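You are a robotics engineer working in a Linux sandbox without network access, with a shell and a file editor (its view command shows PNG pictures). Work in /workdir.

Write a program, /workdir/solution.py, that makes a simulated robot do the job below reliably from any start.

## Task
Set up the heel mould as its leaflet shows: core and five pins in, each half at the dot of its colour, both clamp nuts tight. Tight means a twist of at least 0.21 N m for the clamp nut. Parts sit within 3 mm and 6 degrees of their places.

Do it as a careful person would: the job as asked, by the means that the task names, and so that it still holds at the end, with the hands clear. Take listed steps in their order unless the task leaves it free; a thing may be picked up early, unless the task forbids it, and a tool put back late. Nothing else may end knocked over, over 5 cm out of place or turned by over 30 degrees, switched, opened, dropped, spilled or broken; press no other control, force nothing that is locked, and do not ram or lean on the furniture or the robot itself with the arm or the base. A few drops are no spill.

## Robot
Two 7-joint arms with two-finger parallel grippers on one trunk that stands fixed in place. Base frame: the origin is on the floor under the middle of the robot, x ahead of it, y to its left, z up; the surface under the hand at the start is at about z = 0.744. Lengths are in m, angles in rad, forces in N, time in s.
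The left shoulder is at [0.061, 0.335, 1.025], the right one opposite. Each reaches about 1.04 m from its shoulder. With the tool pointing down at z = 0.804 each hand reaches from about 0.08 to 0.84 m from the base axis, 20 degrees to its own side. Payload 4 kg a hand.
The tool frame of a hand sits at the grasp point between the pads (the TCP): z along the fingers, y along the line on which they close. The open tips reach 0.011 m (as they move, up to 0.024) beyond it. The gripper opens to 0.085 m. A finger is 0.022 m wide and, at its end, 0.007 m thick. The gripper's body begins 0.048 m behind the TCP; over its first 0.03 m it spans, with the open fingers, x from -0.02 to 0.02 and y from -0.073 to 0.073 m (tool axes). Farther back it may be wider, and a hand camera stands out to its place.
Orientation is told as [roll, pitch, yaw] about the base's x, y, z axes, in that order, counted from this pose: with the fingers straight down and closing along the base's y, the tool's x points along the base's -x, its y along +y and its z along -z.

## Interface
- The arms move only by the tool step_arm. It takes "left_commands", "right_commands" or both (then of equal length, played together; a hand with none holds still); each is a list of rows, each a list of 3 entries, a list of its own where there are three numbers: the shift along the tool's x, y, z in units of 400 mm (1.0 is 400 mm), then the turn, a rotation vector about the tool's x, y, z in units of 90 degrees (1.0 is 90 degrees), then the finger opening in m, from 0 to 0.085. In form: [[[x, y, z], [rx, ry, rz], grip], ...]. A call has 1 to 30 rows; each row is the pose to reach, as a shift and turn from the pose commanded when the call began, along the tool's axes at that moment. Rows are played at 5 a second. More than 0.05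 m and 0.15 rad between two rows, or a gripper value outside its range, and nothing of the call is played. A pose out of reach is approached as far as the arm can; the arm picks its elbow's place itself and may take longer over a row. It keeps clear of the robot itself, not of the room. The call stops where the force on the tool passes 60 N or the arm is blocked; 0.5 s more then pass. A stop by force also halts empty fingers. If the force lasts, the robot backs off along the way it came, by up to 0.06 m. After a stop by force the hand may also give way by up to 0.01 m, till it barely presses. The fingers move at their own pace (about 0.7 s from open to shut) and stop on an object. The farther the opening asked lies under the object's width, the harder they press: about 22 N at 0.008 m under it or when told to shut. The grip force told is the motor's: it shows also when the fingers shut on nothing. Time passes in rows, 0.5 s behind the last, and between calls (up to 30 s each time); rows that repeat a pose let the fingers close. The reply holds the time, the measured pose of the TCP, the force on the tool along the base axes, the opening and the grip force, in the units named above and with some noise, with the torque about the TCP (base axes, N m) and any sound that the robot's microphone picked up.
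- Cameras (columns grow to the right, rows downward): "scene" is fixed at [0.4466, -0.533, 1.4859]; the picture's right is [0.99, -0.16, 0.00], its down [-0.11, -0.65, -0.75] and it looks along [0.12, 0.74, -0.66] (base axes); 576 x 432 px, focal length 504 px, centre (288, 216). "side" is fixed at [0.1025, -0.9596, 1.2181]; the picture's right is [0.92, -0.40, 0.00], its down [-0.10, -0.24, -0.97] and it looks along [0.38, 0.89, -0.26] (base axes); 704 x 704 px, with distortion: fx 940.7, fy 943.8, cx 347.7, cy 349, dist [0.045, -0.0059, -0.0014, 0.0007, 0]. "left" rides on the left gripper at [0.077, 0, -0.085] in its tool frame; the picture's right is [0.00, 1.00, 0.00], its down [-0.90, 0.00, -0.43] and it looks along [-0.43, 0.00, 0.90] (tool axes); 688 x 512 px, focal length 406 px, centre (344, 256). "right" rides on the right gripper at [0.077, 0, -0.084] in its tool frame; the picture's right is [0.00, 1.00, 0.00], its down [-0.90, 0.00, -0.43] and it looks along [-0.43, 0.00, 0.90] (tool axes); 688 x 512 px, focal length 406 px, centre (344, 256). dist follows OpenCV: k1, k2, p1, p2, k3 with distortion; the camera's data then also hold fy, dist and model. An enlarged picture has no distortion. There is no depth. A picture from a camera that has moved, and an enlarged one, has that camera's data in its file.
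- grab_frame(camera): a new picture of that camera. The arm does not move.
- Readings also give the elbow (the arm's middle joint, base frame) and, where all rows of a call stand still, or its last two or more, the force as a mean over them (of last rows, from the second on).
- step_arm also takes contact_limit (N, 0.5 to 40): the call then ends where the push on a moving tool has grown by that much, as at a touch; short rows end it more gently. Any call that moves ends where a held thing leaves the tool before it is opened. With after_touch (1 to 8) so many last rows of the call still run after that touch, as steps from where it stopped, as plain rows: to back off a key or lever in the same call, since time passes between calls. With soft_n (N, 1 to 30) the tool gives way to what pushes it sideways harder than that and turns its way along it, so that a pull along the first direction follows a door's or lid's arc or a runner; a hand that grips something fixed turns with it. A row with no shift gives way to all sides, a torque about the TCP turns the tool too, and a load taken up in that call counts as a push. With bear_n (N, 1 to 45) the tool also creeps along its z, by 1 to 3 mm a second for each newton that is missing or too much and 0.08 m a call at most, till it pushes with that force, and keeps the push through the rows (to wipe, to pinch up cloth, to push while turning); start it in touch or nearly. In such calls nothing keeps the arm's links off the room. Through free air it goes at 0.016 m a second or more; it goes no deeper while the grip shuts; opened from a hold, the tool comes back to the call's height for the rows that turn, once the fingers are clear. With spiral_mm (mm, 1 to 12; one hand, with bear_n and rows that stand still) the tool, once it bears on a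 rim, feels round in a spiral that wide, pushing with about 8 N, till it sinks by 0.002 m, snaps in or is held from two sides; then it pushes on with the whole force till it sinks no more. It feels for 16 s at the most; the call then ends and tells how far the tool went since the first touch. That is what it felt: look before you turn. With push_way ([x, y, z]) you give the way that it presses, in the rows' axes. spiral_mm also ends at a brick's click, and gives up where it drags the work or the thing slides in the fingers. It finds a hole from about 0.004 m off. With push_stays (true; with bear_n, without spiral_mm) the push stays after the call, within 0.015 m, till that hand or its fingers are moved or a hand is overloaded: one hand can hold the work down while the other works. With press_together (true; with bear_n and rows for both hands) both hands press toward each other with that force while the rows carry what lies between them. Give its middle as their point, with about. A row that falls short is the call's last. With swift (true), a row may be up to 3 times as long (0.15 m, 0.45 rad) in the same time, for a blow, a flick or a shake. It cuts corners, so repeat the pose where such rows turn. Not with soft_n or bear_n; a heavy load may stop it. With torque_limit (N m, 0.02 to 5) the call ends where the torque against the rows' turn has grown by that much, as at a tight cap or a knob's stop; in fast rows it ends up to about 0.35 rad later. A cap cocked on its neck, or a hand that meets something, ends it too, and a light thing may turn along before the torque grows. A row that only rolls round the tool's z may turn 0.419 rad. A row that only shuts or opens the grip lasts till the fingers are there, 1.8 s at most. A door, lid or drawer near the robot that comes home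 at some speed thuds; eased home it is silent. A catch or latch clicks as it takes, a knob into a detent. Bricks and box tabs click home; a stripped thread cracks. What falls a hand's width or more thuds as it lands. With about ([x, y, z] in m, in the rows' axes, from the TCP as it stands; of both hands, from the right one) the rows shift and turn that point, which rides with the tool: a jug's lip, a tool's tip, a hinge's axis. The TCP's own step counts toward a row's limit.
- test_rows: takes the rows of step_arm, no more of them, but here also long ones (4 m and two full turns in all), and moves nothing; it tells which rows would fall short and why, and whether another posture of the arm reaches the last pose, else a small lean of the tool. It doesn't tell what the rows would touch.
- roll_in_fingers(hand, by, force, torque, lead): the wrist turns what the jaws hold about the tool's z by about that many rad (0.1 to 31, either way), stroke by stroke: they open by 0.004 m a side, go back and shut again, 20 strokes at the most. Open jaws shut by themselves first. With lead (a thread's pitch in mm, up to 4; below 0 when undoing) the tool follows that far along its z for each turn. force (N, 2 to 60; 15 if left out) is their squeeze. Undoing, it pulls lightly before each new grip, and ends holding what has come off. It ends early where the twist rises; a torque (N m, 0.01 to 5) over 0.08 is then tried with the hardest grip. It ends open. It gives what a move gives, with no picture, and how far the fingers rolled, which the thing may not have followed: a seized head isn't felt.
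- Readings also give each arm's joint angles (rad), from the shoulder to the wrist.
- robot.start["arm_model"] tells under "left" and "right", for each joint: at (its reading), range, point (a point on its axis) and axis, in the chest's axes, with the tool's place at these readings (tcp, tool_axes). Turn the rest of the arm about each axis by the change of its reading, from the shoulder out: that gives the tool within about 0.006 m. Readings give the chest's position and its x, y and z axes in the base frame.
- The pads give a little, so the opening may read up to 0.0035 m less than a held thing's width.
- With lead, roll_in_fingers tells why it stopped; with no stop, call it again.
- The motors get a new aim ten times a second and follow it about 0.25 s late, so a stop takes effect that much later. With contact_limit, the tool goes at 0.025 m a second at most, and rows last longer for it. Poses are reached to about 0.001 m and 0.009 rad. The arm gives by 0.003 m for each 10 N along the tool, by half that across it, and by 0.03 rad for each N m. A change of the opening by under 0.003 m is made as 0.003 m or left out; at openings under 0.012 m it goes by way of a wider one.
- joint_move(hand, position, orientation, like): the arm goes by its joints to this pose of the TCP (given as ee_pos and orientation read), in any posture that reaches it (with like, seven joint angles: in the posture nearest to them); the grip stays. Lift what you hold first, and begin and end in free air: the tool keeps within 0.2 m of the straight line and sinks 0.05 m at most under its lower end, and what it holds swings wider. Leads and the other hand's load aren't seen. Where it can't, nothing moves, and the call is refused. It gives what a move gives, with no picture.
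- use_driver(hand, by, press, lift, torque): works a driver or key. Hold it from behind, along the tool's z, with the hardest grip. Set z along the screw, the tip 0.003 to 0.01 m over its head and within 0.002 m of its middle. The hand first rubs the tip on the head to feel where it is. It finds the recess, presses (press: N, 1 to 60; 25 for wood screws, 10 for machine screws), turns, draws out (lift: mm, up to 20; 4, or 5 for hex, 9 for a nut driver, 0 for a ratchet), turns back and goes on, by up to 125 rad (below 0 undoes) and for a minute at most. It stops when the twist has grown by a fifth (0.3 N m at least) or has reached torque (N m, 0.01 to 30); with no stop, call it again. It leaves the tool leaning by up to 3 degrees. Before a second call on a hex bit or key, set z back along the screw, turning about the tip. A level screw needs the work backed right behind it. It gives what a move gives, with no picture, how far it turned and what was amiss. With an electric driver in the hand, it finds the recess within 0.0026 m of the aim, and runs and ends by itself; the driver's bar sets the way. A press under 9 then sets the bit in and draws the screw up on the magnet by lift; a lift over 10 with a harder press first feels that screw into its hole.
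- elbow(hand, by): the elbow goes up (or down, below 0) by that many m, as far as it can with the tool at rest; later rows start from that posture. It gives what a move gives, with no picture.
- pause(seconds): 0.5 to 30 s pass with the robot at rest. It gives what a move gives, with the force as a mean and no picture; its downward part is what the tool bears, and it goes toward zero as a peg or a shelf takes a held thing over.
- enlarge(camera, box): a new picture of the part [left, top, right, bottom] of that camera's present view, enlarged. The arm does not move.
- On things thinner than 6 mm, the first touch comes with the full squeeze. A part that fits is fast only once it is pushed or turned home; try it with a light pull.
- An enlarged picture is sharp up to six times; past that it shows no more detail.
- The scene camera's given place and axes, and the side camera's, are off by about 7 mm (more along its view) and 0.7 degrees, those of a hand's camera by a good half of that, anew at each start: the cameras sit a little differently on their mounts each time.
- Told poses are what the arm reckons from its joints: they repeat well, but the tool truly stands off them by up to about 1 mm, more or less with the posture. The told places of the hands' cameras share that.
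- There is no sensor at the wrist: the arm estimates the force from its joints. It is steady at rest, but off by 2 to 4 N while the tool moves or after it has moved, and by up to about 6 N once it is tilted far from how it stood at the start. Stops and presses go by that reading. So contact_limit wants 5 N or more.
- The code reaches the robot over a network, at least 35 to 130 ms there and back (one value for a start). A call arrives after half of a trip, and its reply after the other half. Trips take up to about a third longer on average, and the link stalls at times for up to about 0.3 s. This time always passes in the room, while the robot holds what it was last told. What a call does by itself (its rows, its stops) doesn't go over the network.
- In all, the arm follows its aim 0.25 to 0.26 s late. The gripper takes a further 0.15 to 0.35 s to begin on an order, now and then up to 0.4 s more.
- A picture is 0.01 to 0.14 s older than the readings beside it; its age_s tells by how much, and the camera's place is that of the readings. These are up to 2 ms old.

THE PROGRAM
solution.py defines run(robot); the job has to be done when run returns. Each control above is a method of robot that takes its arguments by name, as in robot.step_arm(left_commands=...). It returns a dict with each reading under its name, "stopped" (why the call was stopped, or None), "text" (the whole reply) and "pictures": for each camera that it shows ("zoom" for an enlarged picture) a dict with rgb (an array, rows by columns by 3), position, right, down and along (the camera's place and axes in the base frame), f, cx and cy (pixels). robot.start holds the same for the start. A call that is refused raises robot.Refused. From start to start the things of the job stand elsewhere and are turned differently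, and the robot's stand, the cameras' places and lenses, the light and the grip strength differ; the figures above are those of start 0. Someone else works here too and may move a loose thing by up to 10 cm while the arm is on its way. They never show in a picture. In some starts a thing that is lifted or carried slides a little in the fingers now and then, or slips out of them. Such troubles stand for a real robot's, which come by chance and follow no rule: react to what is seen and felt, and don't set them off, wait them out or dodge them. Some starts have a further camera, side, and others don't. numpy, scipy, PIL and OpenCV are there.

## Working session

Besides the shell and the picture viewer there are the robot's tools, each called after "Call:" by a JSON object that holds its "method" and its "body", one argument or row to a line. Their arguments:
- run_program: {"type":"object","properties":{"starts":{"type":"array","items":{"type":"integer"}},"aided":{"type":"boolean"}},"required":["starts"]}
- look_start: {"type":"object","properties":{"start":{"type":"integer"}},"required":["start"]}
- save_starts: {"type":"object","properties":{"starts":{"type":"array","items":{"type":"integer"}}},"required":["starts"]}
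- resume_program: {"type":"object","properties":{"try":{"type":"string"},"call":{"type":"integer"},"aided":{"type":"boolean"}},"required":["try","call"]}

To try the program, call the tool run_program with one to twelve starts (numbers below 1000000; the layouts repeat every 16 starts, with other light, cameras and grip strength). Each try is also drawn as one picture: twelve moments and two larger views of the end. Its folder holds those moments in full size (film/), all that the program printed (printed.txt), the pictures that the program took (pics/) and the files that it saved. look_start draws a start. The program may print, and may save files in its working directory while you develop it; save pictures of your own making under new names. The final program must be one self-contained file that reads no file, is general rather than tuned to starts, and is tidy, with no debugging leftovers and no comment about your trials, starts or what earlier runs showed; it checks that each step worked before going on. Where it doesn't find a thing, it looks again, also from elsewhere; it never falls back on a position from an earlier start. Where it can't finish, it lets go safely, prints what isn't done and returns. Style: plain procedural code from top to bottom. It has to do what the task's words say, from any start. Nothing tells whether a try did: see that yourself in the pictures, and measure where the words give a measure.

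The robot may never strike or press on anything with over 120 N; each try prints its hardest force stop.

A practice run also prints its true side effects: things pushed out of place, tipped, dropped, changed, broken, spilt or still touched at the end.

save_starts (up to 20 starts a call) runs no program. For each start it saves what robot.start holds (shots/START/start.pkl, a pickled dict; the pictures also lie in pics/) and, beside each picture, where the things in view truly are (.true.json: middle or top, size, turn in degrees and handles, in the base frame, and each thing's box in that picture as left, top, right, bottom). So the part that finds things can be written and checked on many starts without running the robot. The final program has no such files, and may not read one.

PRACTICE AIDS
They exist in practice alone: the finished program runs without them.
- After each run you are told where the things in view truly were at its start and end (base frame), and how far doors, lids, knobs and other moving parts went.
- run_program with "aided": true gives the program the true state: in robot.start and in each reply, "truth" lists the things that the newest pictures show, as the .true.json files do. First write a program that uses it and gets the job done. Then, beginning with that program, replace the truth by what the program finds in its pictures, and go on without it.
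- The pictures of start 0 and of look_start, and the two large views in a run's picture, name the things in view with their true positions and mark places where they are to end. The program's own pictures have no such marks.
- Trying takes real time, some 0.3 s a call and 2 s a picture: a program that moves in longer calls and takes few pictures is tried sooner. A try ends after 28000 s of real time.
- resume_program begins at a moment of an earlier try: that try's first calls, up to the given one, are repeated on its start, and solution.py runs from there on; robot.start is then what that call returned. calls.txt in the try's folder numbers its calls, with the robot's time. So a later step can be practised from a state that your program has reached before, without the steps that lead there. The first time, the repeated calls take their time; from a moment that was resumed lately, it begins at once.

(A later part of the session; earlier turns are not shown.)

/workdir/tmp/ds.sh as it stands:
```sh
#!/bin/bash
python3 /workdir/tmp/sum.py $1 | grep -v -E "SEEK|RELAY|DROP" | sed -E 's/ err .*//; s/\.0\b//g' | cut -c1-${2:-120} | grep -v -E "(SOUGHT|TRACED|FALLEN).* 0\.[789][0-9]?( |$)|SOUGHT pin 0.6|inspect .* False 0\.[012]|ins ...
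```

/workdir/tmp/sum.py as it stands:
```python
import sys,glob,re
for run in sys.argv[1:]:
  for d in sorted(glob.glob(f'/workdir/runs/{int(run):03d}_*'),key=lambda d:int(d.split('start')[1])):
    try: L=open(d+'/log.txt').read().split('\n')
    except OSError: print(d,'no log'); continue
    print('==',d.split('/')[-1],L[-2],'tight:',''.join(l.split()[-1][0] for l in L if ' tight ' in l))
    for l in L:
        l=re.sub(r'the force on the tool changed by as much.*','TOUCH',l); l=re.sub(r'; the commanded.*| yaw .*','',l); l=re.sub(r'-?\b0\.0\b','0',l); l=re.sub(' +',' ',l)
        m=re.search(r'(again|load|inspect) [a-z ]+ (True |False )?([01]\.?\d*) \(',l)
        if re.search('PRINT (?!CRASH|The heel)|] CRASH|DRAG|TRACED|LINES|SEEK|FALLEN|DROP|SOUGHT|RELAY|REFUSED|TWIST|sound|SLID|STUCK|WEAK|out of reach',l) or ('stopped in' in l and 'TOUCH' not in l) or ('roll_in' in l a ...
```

Call:
{"method": "run_program", "body": {
  "starts": [5,7,11,15,6,12],
  "aided": true
}}

```text
start 5: the program ran to its end; ended at 2113 s after 1292 calls; force stops 0; side effects: none; picture: runs/030_start5/film.png
truly, at the start (base frame, m): pocket core middle [0.395, 0.037, 0.743], turned -108.0 degrees; core pin middle [0.711, 0.018, 0.75], turned -93.0 degrees; core pin middle [0.709, -0.014, 0.75], turned -93.0 degrees; core pin middle [0.707, -0.046, 0.75], turned -93.0 degrees; core pin middle [0.706, -0.078, 0.75], turned -93.0 degrees; core pin middle [0.704, -0.11, 0.75], turned -93.0 degrees; chase frame middle [0.587, -0.318, 0.737], turned 7.0 degrees; red dot mould half middle [0.632, 0.077, 0.743], turned -104.0 degrees; blue dot mould half middle [0.741, 0.104, 0.743], turned 73.0 degrees; top plate middle [0.565, 0.222, 0.737], turned -178.0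 degrees; sprue bush middle [0.718, -0.301, 0.743], turned -98.0 degrees; clamp nut middle [0.456, -0.149, 0.739], turned 61.0 degrees; clamp nut middle [0.39, -0.228, 0.739], turned 84.0 degrees; red block heel middle [0.491, -0.52, 0.753], turned -82.0 degrees; red block heel middle [0.576, -0.526, 0.753], turned -114.0 degrees; bush stand middle [0.729, -0.227, 0.74], turned -94.0 degrees
truly, at the end (base frame, m): pocket core middle [0.584, -0.102, 0.753], turned -94.0 degrees; core pin middle [0.602, -0.087, 0.755], turned -110.0 degrees; core pin middle [0.567, -0.084, 0.755], turned -139.0 degrees; core pin middle [0.582, -0.127, 0.755], turned -44.0 degrees; core pin middle [0.662, -0.084, 0.732], turned 176.0 degrees; core pin middle [0.566, -0.116, 0.755], turned 135.0 degrees; chase frame middle [0.583, -0.105, 0.759], turned -94.0 degrees; red dot mould half middle [0.562, -0.104, 0.765], turned -94.0 degrees; blue dot mould half middle [0.603, -0.107, 0.765], turned -94.0 degrees; top plate middle [0.584, -0.106, 0.785], turned -94.0 degrees; sprue bush middle [0.584, -0.106, 0.792], turned 117.0 degrees; clamp nut middle [0.578, -0.17, 0.809], turned 60.0 degrees; clamp nut middle [0.588, -0.041, 0.809], turned 113.0 degrees; red block heel middle [0.491, -0.52, 0.753], turned -82.0 degrees; red block heel middle [0.576, -0.526, 0.753], turned -114.0 degrees; gold trim plate middle [0.646, -0.461, 0.734], turned -79.0 degrees

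start 7: the program ran to its end; ended at 2904 s after 1707 calls; force stops 0; side effects: none; picture: runs/030_start7/film.png
truly, at the start (base frame, m): pocket core middle [0.438, 0.171, 0.744], turned -12.0 degrees; core pin middle [0.769, 0.028, 0.751], turned -108.0 degrees; core pin middle [0.759, -0.002, 0.751], turned -108.0 degrees; core pin middle [0.75, -0.033, 0.751], turned -108.0 degrees; core pin middle [0.74, -0.063, 0.751], turned -108.0 degrees; core pin middle [0.73, -0.094, 0.751], turned -108.0 degrees; chase frame middle [0.694, -0.269, 0.738], turned 146.0 degrees; red dot mould half middle [0.583, 0.128, 0.744], turned -96.0 degrees; blue dot mould half middle [0.732, 0.123, 0.744], turned 51.0 degrees; top plate middle [0.66, 0.285, 0.738], turned -134.0 degrees; sprue bush middle [0.461, -0.026, 0.744], turned 129.0 degrees; clamp nut middle [0.488, -0.167, 0.74], turned 106.0 degrees; clamp nut middle [0.517, -0.244, 0.74], turned 178.0 degrees; red block heel middle [0.495, -0.44, 0.754], turned -84.0 degrees; red block heel middle [0.58, -0.448, 0.754], turned -116.0 degrees; gold trim plate middle [0.652, -0.385, 0.735], turned -81.0 degrees
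truly, at the end (base frame, m): pocket core middle [0.596, -0.025, 0.754], turned -95.0 degrees; core pin middle [0.616, -0.009, 0.756], turned -111.0 degrees; core pin middle [0.581, -0.006, 0.756], turned -86.0 degrees; core pin middle [0.594, -0.05, 0.756], turned -141.0 degrees; core pin middle [0.611, -0.04, 0.756], turned 53.0 degrees; core pin middle [0.579, -0.038, 0.756], turned 144.0 degrees; chase frame middle [0.596, -0.028, 0.76], turned 84.0 degrees; red dot mould half middle [0.576, -0.027, 0.766], turned -96.0 degrees; blue dot mould half middle [0.616, -0.03, 0.766], turned -96.0 degrees; top plate middle [0.596, -0.027, 0.786], turned -96.0 degrees; sprue bush middle [0.596, -0.027, 0.793], turned -179.0 degrees; clamp nut middle [0.59, -0.093, 0.81], turned 59.0 degrees; clamp nut middle [0.602, 0.037, 0.81], turned 110.0 degrees; red block heel middle [0.495, -0.44, 0.754], turned -84.0 degrees; red block heel middle [0.58, -0.448, 0.754], turned -116.0 degrees; gold trim plate middle [0.652, -0.385, 0.735], turned -81.0 degrees

start 11: the program ran to its end; ended at 3062 s after 1858 calls; force stops 0; side effects: none; picture: runs/030_start11/film.png
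truly, at the start (base frame, m): pocket core middle [0.436, 0.047, 0.755], turned -20.0 degrees; core pin middle [0.774, -0.067, 0.762], turned -104.0 degrees; core pin middle [0.767, -0.098, 0.762], turned -104.0 degrees; core pin middle [0.759, -0.129, 0.762], turned -104.0 degrees; core pin middle [0.752, -0.16, 0.762], turned -104.0 degrees; core pin middle [0.744, -0.191, 0.762], turned -104.0 degrees; chase frame middle [0.613, -0.315, 0.749], turned -14.0 degrees; red dot mould half middle [0.518, -0.023, 0.755], turned -133.0 degrees; blue dot mould half middle [0.732, 0.06, 0.755], turned -113.0 degrees; top plate middle [0.698, 0.245, 0.749], turned 61.0 degrees; sprue bush middle [0.738, -0.421, 0.755], turned -138.0 degrees; clamp nut middle [0.468, -0.122, 0.751], turned 149.0 degrees; clamp nut middle [0.439, -0.273, 0.751], turned -4.0 degrees; bush stand middle [0.774, -0.267, 0.752], turned -95.0 degrees; red block heel middle [0.534, -0.558, 0.765], turned -83.0 degrees; core pin rack middle [0.759, -0.129, 0.75], turned -104.0 degrees
truly, at the end (base frame, m): pocket core middle [0.63, -0.14, 0.765], turned -96.0 degrees; core pin middle [0.649, -0.125, 0.767], turned 130.0 degrees; core pin middle [0.613, -0.122, 0.767], turned -117.0 degrees; core pin middle [0.628, -0.166, 0.767], turned -130.0 degrees; core pin middle [0.612, -0.154, 0.767], turned 85.0 degrees; core pin middle [0.653, -0.167, 0.766], turned 85.0 degrees; chase frame middle [0.629, -0.143, 0.771], turned -95.0 degrees; red dot mould half middle [0.609, -0.142, 0.777], turned -95.0 degrees; blue dot mould half middle [0.345, -0.067, 0.755], turned -60.0 degrees; top plate middle [0.698, 0.245, 0.749], turned 61.0 degrees; sprue bush middle [0.738, -0.421, 0.755], turned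 -138.0 degrees; clamp nut middle [0.468, -0.122, 0.751], turned 149.0 degrees; clamp nut middle [0.439, -0.273, 0.751], turned -4.0 degrees; red block heel middle [0.534, -0.558, 0.765], turned -83.0 degrees; red block heel middle [0.618, -0.564, 0.765], turned -115.0 degrees; gold trim plate middle [0.689, -0.5, 0.746], turned -80.0 degrees

start 15: the program ran to its end; ended at 3408 s after 2048 calls; force stops 0; side effects: none; picture: runs/030_start15/film.png
truly, at the start (base frame, m): pocket core middle [0.48, 0.047, 0.76], turned -112.0 degrees; core pin middle [0.739, 0.17, 0.767], turned -70.0 degrees; core pin middle [0.75, 0.14, 0.767], turned -70.0 degrees; core pin middle [0.761, 0.11, 0.767], turned -70.0 degrees; core pin middle [0.772, 0.08, 0.767], turned -70.0 degrees; core pin middle [0.783, 0.05, 0.767], turned -70.0 degrees; chase frame middle [0.49, -0.273, 0.754], turned -175.0 degrees; red dot mould half middle [0.646, 0.263, 0.76], turned -109.0 degrees; blue dot mould half middle [0.74, 0.28, 0.76], turned 64.0 degrees; top plate middle [0.488, 0.272, 0.754], turned -37.0 degrees; sprue bush middle [0.494, -0.157, 0.76], turned 114.0 degrees; clamp nut middle [0.464, -0.007, 0.756], turned -87.0 degrees; clamp nut middle [0.609, -0.125, 0.756], turned 160.0 degrees; red block heel middle [0.606, -0.374, 0.77], turned -75.0 degrees
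truly, at the end (base frame, m): pocket core middle [0.641, 0.053, 0.77], turned -87.0 degrees; core pin middle [0.658, 0.07, 0.772], turned 33.0 degrees; core pin middle [0.622, 0.068, 0.772], turned -77.0 degrees; core pin middle [0.642, 0.027, 0.772], turned 5.0 degrees; core pin middle [0.721, 0.039, 0.749], turned 175.0 degrees; core pin middle [0.626, 0.036, 0.772], turned -119.0 degrees; chase frame middle [0.641, 0.049, 0.776], turned -87.0 degrees; red dot mould half middle [0.621, 0.047, 0.782], turned -87.0 degrees; blue dot mould half middle [0.661, 0.05, 0.782], turned -87.0 degrees; top plate middle [0.642, 0.049, 0.802], turned 93.0 degrees; sprue bush middle [0.642, 0.049, 0.808], turned 45.0 degrees; clamp nut middle [0.645, -0.016, 0.826], turned -138.0 degrees; clamp nut middle [0.637, 0.114, 0.826], turned -137.0 degrees; red block heel middle [0.606, -0.374, 0.77], turned -75.0 degrees; red block heel middle [0.69, -0.369, 0.77], turned -107.0 degrees; gold trim plate middle [0.752, -0.295, 0.751], turned -72.0 degrees

start 6: the program ran to its end; ended at 2334 s after 1299 calls; force stops 0; side effects: none; picture: runs/030_start6/film.png
truly, at the start (base frame, m): pocket core middle [0.393, 0.123, 0.761], turned 110.0 degrees; core pin middle [0.725, 0.228, 0.768], turned -97.0 degrees; core pin middle [0.721, 0.196, 0.768], turned -97.0 degrees; core pin middle [0.717, 0.164, 0.768], turned -97.0 degrees; core pin middle [0.713, 0.132, 0.768], turned -97.0 degrees; core pin middle [0.709, 0.101, 0.768], turned -97.0 degrees; chase frame middle [0.595, -0.135, 0.755], turned 111.0 degrees; red dot mould half middle [0.384, 0.317, 0.761], turned -175.0 degrees; blue dot mould half middle [0.658, 0.327, 0.761], turned 162.0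 degrees; top plate middle [0.54, 0.468, 0.755], turned -44.0 degrees; sprue bush middle [0.764, -0.118, 0.761], turned 23.0 degrees; clamp nut middle [0.336, -0.007, 0.757], turned -41.0 degrees; clamp nut middle [0.367, -0.082, 0.757], turned -94.0 degrees; red block heel middle [0.536, -0.344, 0.771], turned -75.0 degrees; red block heel middle [0.621, -0.339, 0.771], turned -107.0 degrees; gold trim plate middle [0.683, -0.266, 0.752], turned -72.0 degrees
truly, at the end (base frame, m): pocket core middle [0.575, 0.083, 0.771], turned -87.0 degrees; core pin middle [0.591, 0.101, 0.773], turned 3.0 degrees; core pin middle [0.556, 0.098, 0.773], turned -68.0 degrees; core pin middle [0.576, 0.057, 0.773], turned -176.0 degrees; core pin middle [0.592, 0.069, 0.773], turned -177.0 degrees; core pin middle [0.559, 0.067, 0.773], turned 120.0 degrees; chase frame middle [0.575, 0.079, 0.777], turned 93.0 degrees; red dot mould half middle [0.554, 0.078, 0.783], turned -87.0 degrees; blue dot mould half middle [0.595, 0.08, 0.783], turned -87.0 degrees; top plate middle [0.575, 0.079, 0.803], turned -87.0 degrees; sprue bush middle [0.575, 0.079, 0.809], turned 108.0 degrees; clamp nut middle [0.571, 0.144, 0.827], turned 66.0 degrees; clamp nut middle [0.578, 0.014, 0.827], turned 120.0 degrees; red block heel middle [0.536, -0.344, 0.771], turned -75.0 degrees; red block heel middle [0.621, -0.339, 0.771], turned -107.0 degrees; gold trim plate middle [0.683, -0.266, 0.752], turned -72.0 degrees

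start 12: the program ran to its end; ended at 2579 s after 1550 calls; force stops 0; side effects: none; picture: runs/030_start12/film.png
truly, at the start (base frame, m): pocket core middle [0.44, 0.051, 0.762], turned 45.0 degrees; core pin middle [0.74, 0.131, 0.769], turned -82.0 degrees; core pin middle [0.745, 0.099, 0.769], turned -82.0 degrees; core pin middle [0.75, 0.067, 0.769], turned -82.0 degrees; core pin middle [0.754, 0.036, 0.769], turned -82.0 degrees; core pin middle [0.759, 0.004, 0.769], turned -82.0 degrees; chase frame middle [0.728, -0.24, 0.756], turned -161.0 degrees; red dot mould half middle [0.468, 0.163, 0.762], turned 17.0 degrees; blue dot mould half middle [0.651, 0.176, 0.762], turned 134.0 degrees; top plate middle [0.695, 0.346, 0.756], turned -19.0 degrees; sprue bush middle [0.478, -0.004, 0.762], turned 175.0 degrees; clamp nut middle [0.448, -0.092, 0.758], turned 44.0 degrees; clamp nut middle [0.607, -0.341, 0.758], turned -64.0 degrees
truly, at the end (base frame, m): pocket core middle [0.622, -0.025, 0.772], turned -85.0 degrees; core pin middle [0.603, -0.01, 0.774], turned 155.0 degrees; core pin middle [0.639, -0.039, 0.774], turned -30.0 degrees; core pin middle [0.607, -0.041, 0.774], turned 80.0 degrees; chase frame middle [0.622, -0.029, 0.778], turned 95.0 degrees; red dot mould half middle [0.601, -0.03, 0.784], turned -85.0 degrees; blue dot mould half middle [0.642, -0.027, 0.784], turned -85.0 degrees; top plate middle [0.623, -0.028, 0.804], turned 95.0 degrees; sprue bush middle [0.623, -0.028, 0.81], turned 20.0 degrees; clamp nut middle [0.617, 0.036, 0.828], turned 18.0 degrees; clamp nut middle [0.627, -0.094, 0.828], turned -136.0 degrees; red block heel middle [0.596, -0.452, 0.772], turned -73.0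 degrees; red block heel middle [0.681, -0.445, 0.772], turned -105.0 degrees; gold trim plate middle [0.741, -0.37, 0.753], turned -70.0 degrees; core pin rack middle [0.752, 0.066, 0.757], turned -82.0 degrees; gold trim plate middle [0.767, -0.443, 0.753], turned -95.0 degrees
```

```bash
cd /workdir; cp -r src tmp/src_030; tmp/ds.sh 30 140 2>/dev/null | grep -v -E "inspect pin True|SLID" | head -150
```

```text
== 030_start5 [1292 2113s] cpu 225 tight: 
   [107 167s] < step_arm left hand out of reach, approached as far as the arm can: row 2 (row 2: joint 6 at its end (1 is at the shoulder); 
   [108 169s] < step_arm left hand out of reach, approached as far as the arm can: row 7 (row 7: joint 6 at its end (1 is at the shoulder); 
   [243 372s] < step_arm left hand out of reach, approached as far as the arm can: row 2 (row 2: joint 6 at its end (1 is at the shoulder); 
   [244 374s] < step_arm left hand out of reach, approached as far as the arm can: row 7 (row 7: joint 6 at its end (1 is at the shoulder); 
   [441 662s] < step_arm left hand out of reach, approached as far as the arm can: row 2 (row 2: joint 6 at its end (1 is at the shoulder); 
   [599 869s] < step_arm left hand out of reach, approached as far as the arm can: row 2 (row 2: joint 6 at its end (1 is at the shoulder); 
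   [600 871s] < step_arm left hand out of reach, approached as far as the arm can: row 7 (row 7: joint 6 at its end (1 is at the shoulder); 
   [604 880s] < step_arm left hand out of reach, approached as far as the arm can: row 2 (row 2: joint 6 at its end (1 is at the shoulder); 
   [617 913s] < step_arm the left upper arm leant on something, up to 41 N / stops so far: 1 / stopped in row 14 (left hand): the arm was bl
   [617 913s] PRINT the left hand was stopped on its way
   [750 1076s] < step_arm left hand out of reach, approached as far as the arm can: row 2 (row 2: joint 6 at its end (1 is at the shoulder);
   [751 1078s] < step_arm left hand out of reach, approached as far as the arm can: row 7 (row 7: joint 6 at its end (1 is at the shoulder);
   [753 1081s] LINES [(2.4, [662, -97, 732], 0), (2.1, [660, -93, 754], 0), (1.9, [690, -19, 748], 0)]
   [755 1088s] < step_arm left hand out of reach, approached as far as the arm can: row 2 (row 2: joint 6 at its end (1 is at the shoulder);
   [769 1128s] < step_arm stops so far: 1 / stopped in row 1 (right hand): the held thing left the tool
   [779 1148s] PRINT the pin wasn't caught by the fingers
   [779 1148s] DRAG pin rack right (706.3 -47.7 771.8 | 0 -12 87.4) (718.3 -48.3 771.8 | 0 -12 87.4) to (716.9 -46.1 730.4 | 0 0 87.4)
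   [853 1283s] < step_arm left hand out of reach, approached as far as the arm can: row 2 (row 2: joint 6 at its end (1 is at the shoulder);
   [854 1285s] < step_arm left hand out of reach, approached as far as the arm can: row 7 (row 7: joint 6 at its end (1 is at the shoulder);
   [856 1287s] LINES [(1.8, [663, -83, 732], 0), (1.7, [661, -83, 753], 0), (1.4, [738, -59, 732], 0)]
   [864 1304s] PRINT the pin is out of the fingers' reach
   [864 1304s] PRINT GAVE UP pin [([-20, 18, 3], 0), ([-21, -17, 3], 1), ([21, 1, 3], 0), ([-28, 77, -20], 90), ([-7, 132, -2], 4), ([-38, 1
   [934 1436s] SOUGHT chase frame 1 (581.4 -292.1 730.3 | 0 0 168.7)
   [979 1527s] again red half 0.58 (-0.5 0.1 -0.4 | 0 -0.2 0)
   [1126 1800s] STUCK (-2.2 -0.1 -0.1 | 0 -0.2 0) [-0.9, -0.6, 5.9]
== 030_start6 [1299 2334s] cpu 263 tight: 
   [828 1294s] PRINT the red half isn't where it was
   [936 1541s] STUCK (-0.2 -2.7 0.4 | 0.2 0 0.1) [-1, -0.4, 5.7]
   [955 1596s] PRINT the blue half isn't where it was
   [1209 2094s] again clamp nut 0.34 ()
   [1209 2094s] PRINT the clamp nut isn't where it was
   [1218 2126s] again clamp nut 0.31 ()
   [1218 2126s] PRINT the clamp nut isn't where it was
   [1227 2158s] again clamp nut 0.36 ()
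   [1227 2158s] PRINT the clamp nut isn't where it was
   [1236 2191s] again clamp nut 0.34 ()
   [1236 2191s] PRINT the clamp nut isn't where it was
   [1245 2222s] again clamp nut 0.33 ()
   [1245 2222s] PRINT the clamp nut isn't where it was
   [1262 2275s] STUCK (-0.2 0 2.2 | 0 -0.2 -0.1) [-0.2, 1, 5.7]
== 030_start7 [1707 2904s] cpu 319 tight: 
   [113 157s] < step_arm left hand out of reach, approached as far as the arm can: row 1 (row 1: joint 6 at its end (1 is at the shoulder); 
   [236 312s] < step_arm left hand out of reach, approached as far as the arm can: row 1 (row 1: joint 6 at its end (1 is at the shoulder); 
   [295 441s] STUCK (-0.9 0.5 2.4 | -0.1 0.3 0.1) [-4.6, -2.5, 7.4]
   [488 672s] < step_arm right hand out of reach, approached as far as the arm can: row 1 (row 1: joint 6 at its end (1 is at the shoulder);
   [509 704s] LINES [(2.3, [738, -34, 763], 1), (1.8, [575, 85, 759], 0), (1.1, [597, 83, 759], 0)]
   [515 711s] inspect pin False 0.58 (-1.1 0.9 2.4 | 0.5 -0.7 0)
   [515 711s] SOUGHT pin 0.58 (736.9 -33.1 733.6 | 0.5 -0.7 0)
   [542 751s] PRINT the pin isn't at its place
   [592 804s] < step_arm right hand out of reach, approached as far as the arm can: row 1 (row 1: joint 6 at its end (1 is at the shoulder);
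   [610 830s] < step_arm left hand out of reach, approached as far as the arm can: row 1 (row 1: joint 6 at its end (1 is at the shoulder); 
   [779 1083s] < step_arm right hand out of reach, approached as far as the arm can: row 1 (row 1: joint 6 at its end (1 is at the shoulder)
   [979 1400s] < step_arm left hand out of reach, approached as far as the arm can: row 2 (row 2: joint 6 at its end (1 is at the shoulder);
   [1102 1623s] SOUGHT chase frame 1 (695.3 -270 731.3 | 0 0 145.4)
   [1174 1744s] DRAG blue half left (687.7 73.9 780.8 | 0 0 -68.2) (697.3 81.1 780.8 | 0 0 -68.2) to (680.8 61.1 757.1 | -180 0 126.8)
   [1244 1933s] PRINT the blue half isn't where it was
   [1435 2278s] DRAG clamp nut right (615.8 -487.9 772.8 | 0 0 -179.5) (624.2 -479.3 772.8 | 0 0 -179.5) to (622.4 -479.4 749.2 | -180 0 -13
   [1521 2506s] again clamp nut 0.61 (0 0 1.7 | 0 1.6 0)
   [1532 2529s] STUCK (0.5 -0.2 3 | 0 0.1 0.1) [1.2, -0.4, 6.5]
   [1642 2765s] SOUGHT clamp nut 1 (332.2 -14 745.9 | 90 0 90.1)
   [1650 2795s] again clamp nut 0.58 (1.8 0 0.8 | 0 -2.9 0)
   [1659 2815s] STUCK (0.3 0.3 2.4 | -0.1 -0.1 0) [-0.3, 1.2, 7.4]
== 030_start11 [1858 3062s] cpu 265 tight: 
   [246 334s] < step_arm left hand out of reach, approached as far as the arm can: row 4 (row 4: joint 6 at its end (1 is at the shoulder); 
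   [247 335s] < step_arm left hand out of reach, approached as far as the arm can: row 2 (row 2: joint 6 at its end (1 is at the shoulder); 
   [248 338s] < step_arm left hand out of reach, approached as far as the arm can: row 9 (row 9: joint 6 at its end (1 is at the shoulder); 
   [251 346s] < step_arm left hand out of reach, approached as far as the arm can: row 6 (row 6: joint 6 at its end (1 is at the shoulder); 
   [252 347s] < step_arm left hand out of reach, approached as far as the arm can: row 2 (row 2: joint 6 at its end (1 is at the shoulder); 
   [434 627s] < step_arm right hand out of reach, approached as far as the arm can: row 1 (row 1: joint 6 at its end (1 is at the shoulder);
   [435 629s] < step_arm right hand out of reach, approached as far as the arm can: row 5 (row 5: joint 6 at its end (1 is at the shoulder);
   [507 773s] STUCK (-0.2 0.2 2.8 | 0.2 -0.2 -0.1) [-2.1, 0.3, 5.3]
   [661 964s] DRAG pin rack right (759.2 -134.5 784 | 0 -12 76.1) (770.9 -137.4 784 | 0 -12 76.1) to (769.9 -135 742.5 | 0 0 76.1)
   [736 1094s] < step_arm left hand out of reach, approached as far as the arm can: row 4 (row 4: joint 6 at its end (1 is at the shoulder);
   [737 1095s] < step_arm left hand out of reach, approached as far as the arm can: row 3 (row 3: joint 6 at its end (1 is at the shoulder);
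   [738 1097s] < step_arm left hand out of reach, approached as far as the arm can: row 8 (row 8: joint 6 at its end (1 is at the shoulder);
   [798 1221s] STUCK (0.3 -0.9 2.6 | 0 0.1 0) [-1.2, 1.2, 6.9]
   [805 1225s] STUCK (0.1 -0.6 3.2 | -0.1 0.4 0.1) [-1.6, 2.2, 6.2]
   [898 1336s] inspect pin False 0.5 (0.9 0.7 5.7 | -3.6 6.4 -0.2)
   [941 1388s] < step_arm left hand out of reach, approached as far as the arm can: row 4 (row 4: joint 6 at its end (1 is at the shoulder);
   [942 1389s] < step_arm left hand out of reach, approached as far as the arm can: row 3 (row 3: joint 6 at its end (1 is at the shoulder);
   [943 1391s] < step_arm left hand out of reach, approached as far as the arm can: row 8 (row 8: joint 6 at its end (1 is at the shoulder);
   [953 1411s] TRACED 0 None 
   [953 1411s] SOUGHT pin 0.55 (516.5 -12.6 770.4 | 108 90 0)
   [970 1452s] TRACED 0 None 
   [970 1452s] PRINT the pin wasn't caught by the fingers
   [987 1469s] inspect pin False 0.51 (1.5 0.6 8.4 | -4.1 4.5 -0.2)
   [1034 1527s] LINES [(1.2, [589, -247, 767], 0), (1, [506, -14, 770], 0), (1, [508, -70, 781], 0.8)]
   [1041 1543s] TRACED 0 None 
   [1052 1562s] TRACED 0 None 
   [1052 1562s] PRINT the pin is nowhere to be seen
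   [1052 1562s] PRINT GAVE UP pin [([-21, 18, 2], 0), ([-21, -18, 2], 0), ([21, 1, 2], 0), ([4, 136, 3], 22), ([40, 129, -3], 7), ([21, 1, 
   [1096 1629s] again pin 0.54 ()
   [1096 1629s] PRINT the pin isn't where it was
   [1331 2062s] STUCK (-0.5 0.2 3.8 | 0.1 -0.3 -0.1) [-1.2, 1.3, 4]
   [1336 2070s] STUCK (0 0 3.3 | 0 -0.1 0.1) [-2.6, -1.2, 3.1]
   [1341 2078s] STUCK (-0.4 0.2 3.3 | 0.1 -0.1 -0.1) [-3, 0.3, 3.1]
   [1348 2087s] STUCK (0.3 0.2 3.8 | 0.1 -0.1 0) [-1.9, 0.2, 3.7]
   [1349 2089s] PRINT the blue half won't go in
   [1383 2166s] STUCK (-0.4 0.4 3.2 | 0.3 -0.1 0.1) [-1.5, -0.4, 4.1]
   [1388 2174s] STUCK (-0.4 0.2 3.7 | -0.2 -0.1 0) [-1.8, -0.9, 3.3]
   [1394 2183s] STUCK (-0.5 0.5 3.3 | 0.1 0 0.2) [-1.3, 1, 4.1]
   [1399 2191s] STUCK (0.1 0.4 3.6 | 0.1 -0.3 0) [-0.9, -0.2, 3.9]
   [1400 2193s] PRINT the blue half won't go in
   [1440 2285s] STUCK (0.4 0.1 3.9 | 0 -0.2 0.1) [-4.1, 0.3, 3.4]
   [1445 2293s] STUCK (0.2 0.3 3.7 | 0.1 -0.3 0.1) [-2.2, -0.9, 3.5]
   [1450 2301s] STUCK (0.2 -0.1 4.2 | 0.1 -0.2 0) [-2.6, -1.7, 4.3]
   [1455 2309s] STUCK (-0.1 0.4 3.8 | 0.2 -0.1 -0.1) [-3.2, -0.6, 3.6]
   [1456 2311s] PRINT the blue half won't go in
   [1495 2403s] STUCK (-1.1 0.4 2 | 0.4 0.1 -0.1) [-0.2, 0.1, 3.8]
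   [1504 2414s] inspect blue half False 0.95 (1 -0.2 2.7 | 0.1 -4.3 0.1)
   [1510 2422s] inspect blue half False 0.96 (0.4 0.1 2.6 | 0.2 -4.2 0.1)
   [1524 2448s] STUCK (-0.2 0.3 3.6 | -0.1 -0.3 -0.1) [-2.1, 0.1, 4.5]
   [1529 2457s] STUCK (0.1 0.4 3.5 | 0.3 -0.2 0) [-3.3, -1.1, 4.2]
   [1535 2466s] STUCK (0 0.1 3.6 | -0.2 -0.3 0) [-3.3, -1.2, 4.2]
   [1540 2473s] STUCK (0.4 0.2 10.5 | 0 0.3 0) [-0.7, -0.7, -1.2]
   [1541 2475s] PRINT the blue half won't go in
   [1572 2542s] STUCK (-0.5 0.6 3.5 | 0.3 -0.2 0) [-2.5, -0.2, 4.1]
   [1577 2550s] STUCK (-0.2 0 2.9 | 0.2 0 0.2) [-2.3, 0.4, 4.1]
   [1582 2558s] STUCK (-0.2 0.3 3.9 | -0.1 -0.2 0.1) [-1.5, -0.1, 3.8]
   [1587 2566s] STUCK (0.1 0.4 3.6 | 0.1 -0.1 -0.3) [-3.2, -0.7, 4.3]
   [1588 2568s] PRINT the blue half won't go in
   [1622 2644s] STUCK (-0.5 0.5 3.6 | -0.2 -0.2 0.2) [-0.5, -0.7, 3.5]
   [1627 2652s] STUCK (-0.7 0.6 3.2 | 0.5 0 -0.3) [-1.1, 1.3, 3.9]
   [1636 2664s] inspect blue half False 0.94 (1.4 -0.3 2.7 | 0.2 -4.1 -0.2)
   [1642 2672s] inspect blue half False 0.89 (0.9 0.2 2.5 | 0.2 -3.9 -0.2)
   [1653 2690s] STUCK (-0.4 0.3 2.1 | -0.2 -0.1 0) [-0.1, 1.8, 1.1]
   [1662 2701s] inspect blue half False 0.93 (1 0.1 2.5 | 0.2 -3.8 -0.7)
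   [1668 2709s] inspect blue half False 0.93 (0.8 0.5 2.4 | 0.3 -3.7 -0.5)
   [1683 2731s] STUCK (-0.1 0.2 3.6 | 0.3 -0.3 -0.1) [-2.6, -0.8, 4.9]
   [1689 2740s] STUCK (-0.4 0.4 2.9 | 0 -0.1 0) [-3.3, 0, 4.6]
   [1694 2748s] STUCK (-0.8 0.4 2.8 | 0.3 -0.1 0) [-2.3, -1, 4.3]
   [1701 2757s] STUCK (0.2 -0.1 10.2 | -0.1 0.1 0) [-1.7, -0.9, -2.4]
   [1702 2758s] PRINT the blue half won't go in
   [1738 2845s] STUCK (0.2 0.5 4 | -0.1 -0.2 0.2) [-3.9, 0.2, 3.5]
   [1746 2855s] STUCK (0 -0.1 3.7 | 0.1 0 0) [-2.5, -0.4, 3.2]
   [1754 2865s] STUCK (0.2 0.5 3.2 | 0.1 0.2 0.1) [-2.8, -1.4, 4.4]
   [1759 2873s] STUCK (-0.2 0.3 3 | 0 -0.3 0) [-1.1, 0.6, 4.7]
   [1760 2875s] PRINT the blue half won't go in
   [1799 2970s] STUCK (-0.1 0 2 | 0 0 0.1) [-1.3, -1.2, 0.9]
   [1809 2982s] inspect blue half False 0.95 (0.6 0.4 2.3 | 0.2 -3.7 -0.2)
   [1815 2990s] inspect blue half False 0.97 (0.4 0.9 2.3 | 0.2 -3.7 0.1)
   [1830 3016s] STUCK (0.2 0.2 3.2 | 0 0 0.2) [-2.9, -1.4, 4.1]
   [1836 3025s] STUCK (0.7 0.5 3.3 | -0.1 -0.4 0.1) [-2.9, -0.3, 4.4]
   [1841 3033s] STUCK (0 0.1 3.2 | 0.3 -0.2 0) [-1.4, -0.6, 5.2]
   [1849 3043s] STUCK (0.5 0.6 3.6 | 0.1 -0.3 0) [-2.9, -1.9, 4.1]
   [1850 3045s] PRINT the blue half won't go in
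   [1850 3045s] PRINT GAVE UP blue half [([1, 20, 44], 0)]
   [1858 3062s] PRINT Not done: blue half, top plate, sprue bush, clamp nut, clamp nut, tightening the nuts.
== 030_start12 [1550 2580s] cpu 311 tight: 
```

```bash
cd /workdir && wc -l src/*.py && tmp/ds.sh 30 140 2>/dev/null | sed -n '/start12/,$p' | grep -v -E "inspect pin True|SLID|joint 6" | head -120
```

```text
   383 src/a_shapes.py
   307 src/b_vision.py
   283 src/c_motion.py
   469 src/d_sight.py
    28 src/drops.py
   182 src/e_plan.py
   242 src/f_handle.py
   113 src/g_job.py
    34 src/hooks.py
    26 src/lab.py
    68 src/z_debug.py
  2135 total
== 030_start12 [1550 2580s] cpu 311 tight: 
   [192 325s] SOUGHT core 0.68 (374.4 -13.7 749.4 | 0 0 29)
   [324 522s] load pin 0.67 (-0.8 0 1.4 | -0.2 2.1 -0.5)
   [326 527s] STUCK (-0.1 0.5 2.4 | 0 0 -0.3) [-0.8, -1.9, 1.1]
   [527 810s] STUCK (-0.7 0.5 4.1 | 0.2 0.1 0) [0.1, 2.1, 5.2]
   [534 814s] STUCK (-0.3 0 3.6 | -0.1 0.5 0) [-1.5, 3.4, 3.5]
   [544 821s] STUCK (-0.4 1.5 4.2 | 0.1 0.1 -0.2) [-1.7, 3.3, 5.3]
   [699 1005s] DRAG pin right (710.2 14.4 778.7 | -3.1 11.6 -147.3) (726.9 15.7 778.7 | -3.1 11.6 -167.3) to (741.2 23.9 751.4 | 152 90 0)
   [719 1067s] DRAG pin right (714.5 12.2 778.7 | 0 12 -138) (722.6 3.3 778.7 | 0 12 -138) to (739.7 18 751.4 | 138 90 0)
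   [739 1125s] TRACED 0 None 
   [1180 1852s] PRINT the blue half isn't where it was
   [1393 2268s] again clamp nut 0.32 ()
   [1393 2268s] PRINT the clamp nut isn't where it was
   [1408 2304s] again clamp nut 0.33 ()
   [1408 2304s] PRINT the clamp nut isn't where it was
   [1423 2339s] again clamp nut 0.39 ()
   [1423 2339s] PRINT the clamp nut isn't where it was
   [1438 2376s] again clamp nut 0.41 ()
   [1438 2376s] PRINT the clamp nut isn't where it was
== 030_start15 [2048 3408s] cpu 451 tight: 
   [118 185s] PRINT the core wasn't caught by the fingers
   [145 230s] DRAG core left (551.9 -27.8 796.3 | 0 0 178.8) (545.6 -38.1 796.3 | 0 0 178.8) to (532.6 -48 760.1 | 90 0 148.8)
   [190 329s] again core 0.47 ()
   [190 329s] PRINT the core isn't where it was
   [204 357s] again core 0.42 ()
   [204 357s] PRINT the core isn't where it was
   [227 409s] again core 0.67 (-2.1 0 1.6 | 0 0.4 0)
   [365 617s] DRAG pin left (729.7 51.8 776.6 | 0 12 -171) (743.4 41.8 776.6 | 0 12 -171) to (759.7 44.9 749.3 | 171 90 0)
   [383 678s] TRACED 0 None 
   [459 783s] DRAG pin left (737.5 47.3 776.6 | 0 12 -173) (749.2 37.4 776.6 | 0 12 167) to (766.5 39.1 749.3 | -167 90 0)
   [478 843s] TRACED 0 None 
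   [596 1046s] STUCK (0 -1 3.7 | -0.1 0.2 0.1) [2.8, -1, 2.5]
   [606 1053s] STUCK (0.1 -0.9 3.8 | 0.2 0.2 0.2) [2.9, 0.2, 3]
   [613 1056s] STUCK (-0.1 -0.5 3.4 | -0.3 0.3 -0.2) [2.9, 0.3, 2.9]
   [880 1389s] DRAG pin left (733 50.3 776.6 | 0 12 -126) (746.3 51.9 776.6 | 0 12 -166) to (761.1 61.3 749.3 | 166 90 0)
   [893 1440s] TRACED 0 None 
   [961 1529s] DRAG pin right (731.8 52.9 777.2 | -8.5 28.9 -142.2) (735.8 39.5 777.2 | -8.5 28.9 -102.2) to (729 54.2 749.3 | 85 90 0)
   [976 1585s] TRACED 0 None 
   [1050 1688s] DRAG pin right (734.1 66.1 777.2 | 0 -30 68) (735 79.8 777.2 | 0 -30 88) to (730.6 83.3 749.3 | 92 90 0)
   [1068 1746s] DRAG pin left (731 75.9 776.6 | 11.6 -3.1 177.7) (735.8 73.2 776.6 | 11.6 -3.1 -162.3) to (735.5 68.6 749.3 | 87 90 0)
   [1083 1796s] TRACED 0 None 
   [1175 1942s] TRACED 0 None 
   [1175 1942s] PRINT the pin wasn't caught by the fingers
   [1243 2030s] LINES [(2.7, [721, 41, 749], 0), (2.2, [718, 45, 771], 0), (1.3, [745, 136, 776], 0.8)]
   [1250 2046s] PRINT the pin is out of the fingers' reach
   [1250 2046s] PRINT GAVE UP pin [([-114, 105, -3], 0), ([-84, 114, -3], 0), ([-53, 123, -3], 0), ([-22, 132, -3], 0), ([8, 141, -3], 0)]
   [1356 2228s] STUCK (-0.1 0.8 5.7 | 0.2 0.4 0.1) [4.2, 0.3, 4.5]
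   [1483 2426s] STUCK (-1.3 1.1 4.7 | 0.3 0.4 0) [-1.2, 2.2, 19]
   [1493 2432s] STUCK (0.4 0.2 4 | 0.2 0.5 0) [-2.8, -0.9, 5.8]
   [1533 2461s] inspect pin False 0.47 (-1.7 -0.7 1.6 | 5.4 -3 -0.1)
   [1567 2522s] LINES [(2.9, [720, 48, 756], 0.5), (2.8, [717, 165, 766], 0), (2.4, [736, 170, 778], 0.9)]
   [1567 2522s] SOUGHT pin 0.55 (720 34.7 748.6 | 0 60 88)
   [1567 2522s] DRAG pin left (725.5 65.3 790.9 | 0 30 88) (729.6 66.3 790.9 | 0 30 148) to (753.3 46.2 748.6 | 0 60 148)
   [1586 2584s] TRACED 0 None 
   [1620 2615s] inspect pin False 0.6 (1.1 -2.6 2.2 | 2.6 -8 -0.2)
   [1637 2651s] < step_arm left hand out of reach, approached as far as the arm can: row 1 (row 1: joint 4 at its end (1 is at the shoulder)
   [1639 2653s] < step_arm left hand out of reach, approached as far as the arm can: row 1 (row 1: joint 4 at its end (1 is at the shoulder)
   [1650 2672s] inspect pin False 0.68 (-1.5 -1 1.4 | -1.3 9.4 -0.1)
   [1823 3008s] again blue half 0.48 (0.1 0.3 -0.4 | 0 0 0)
```

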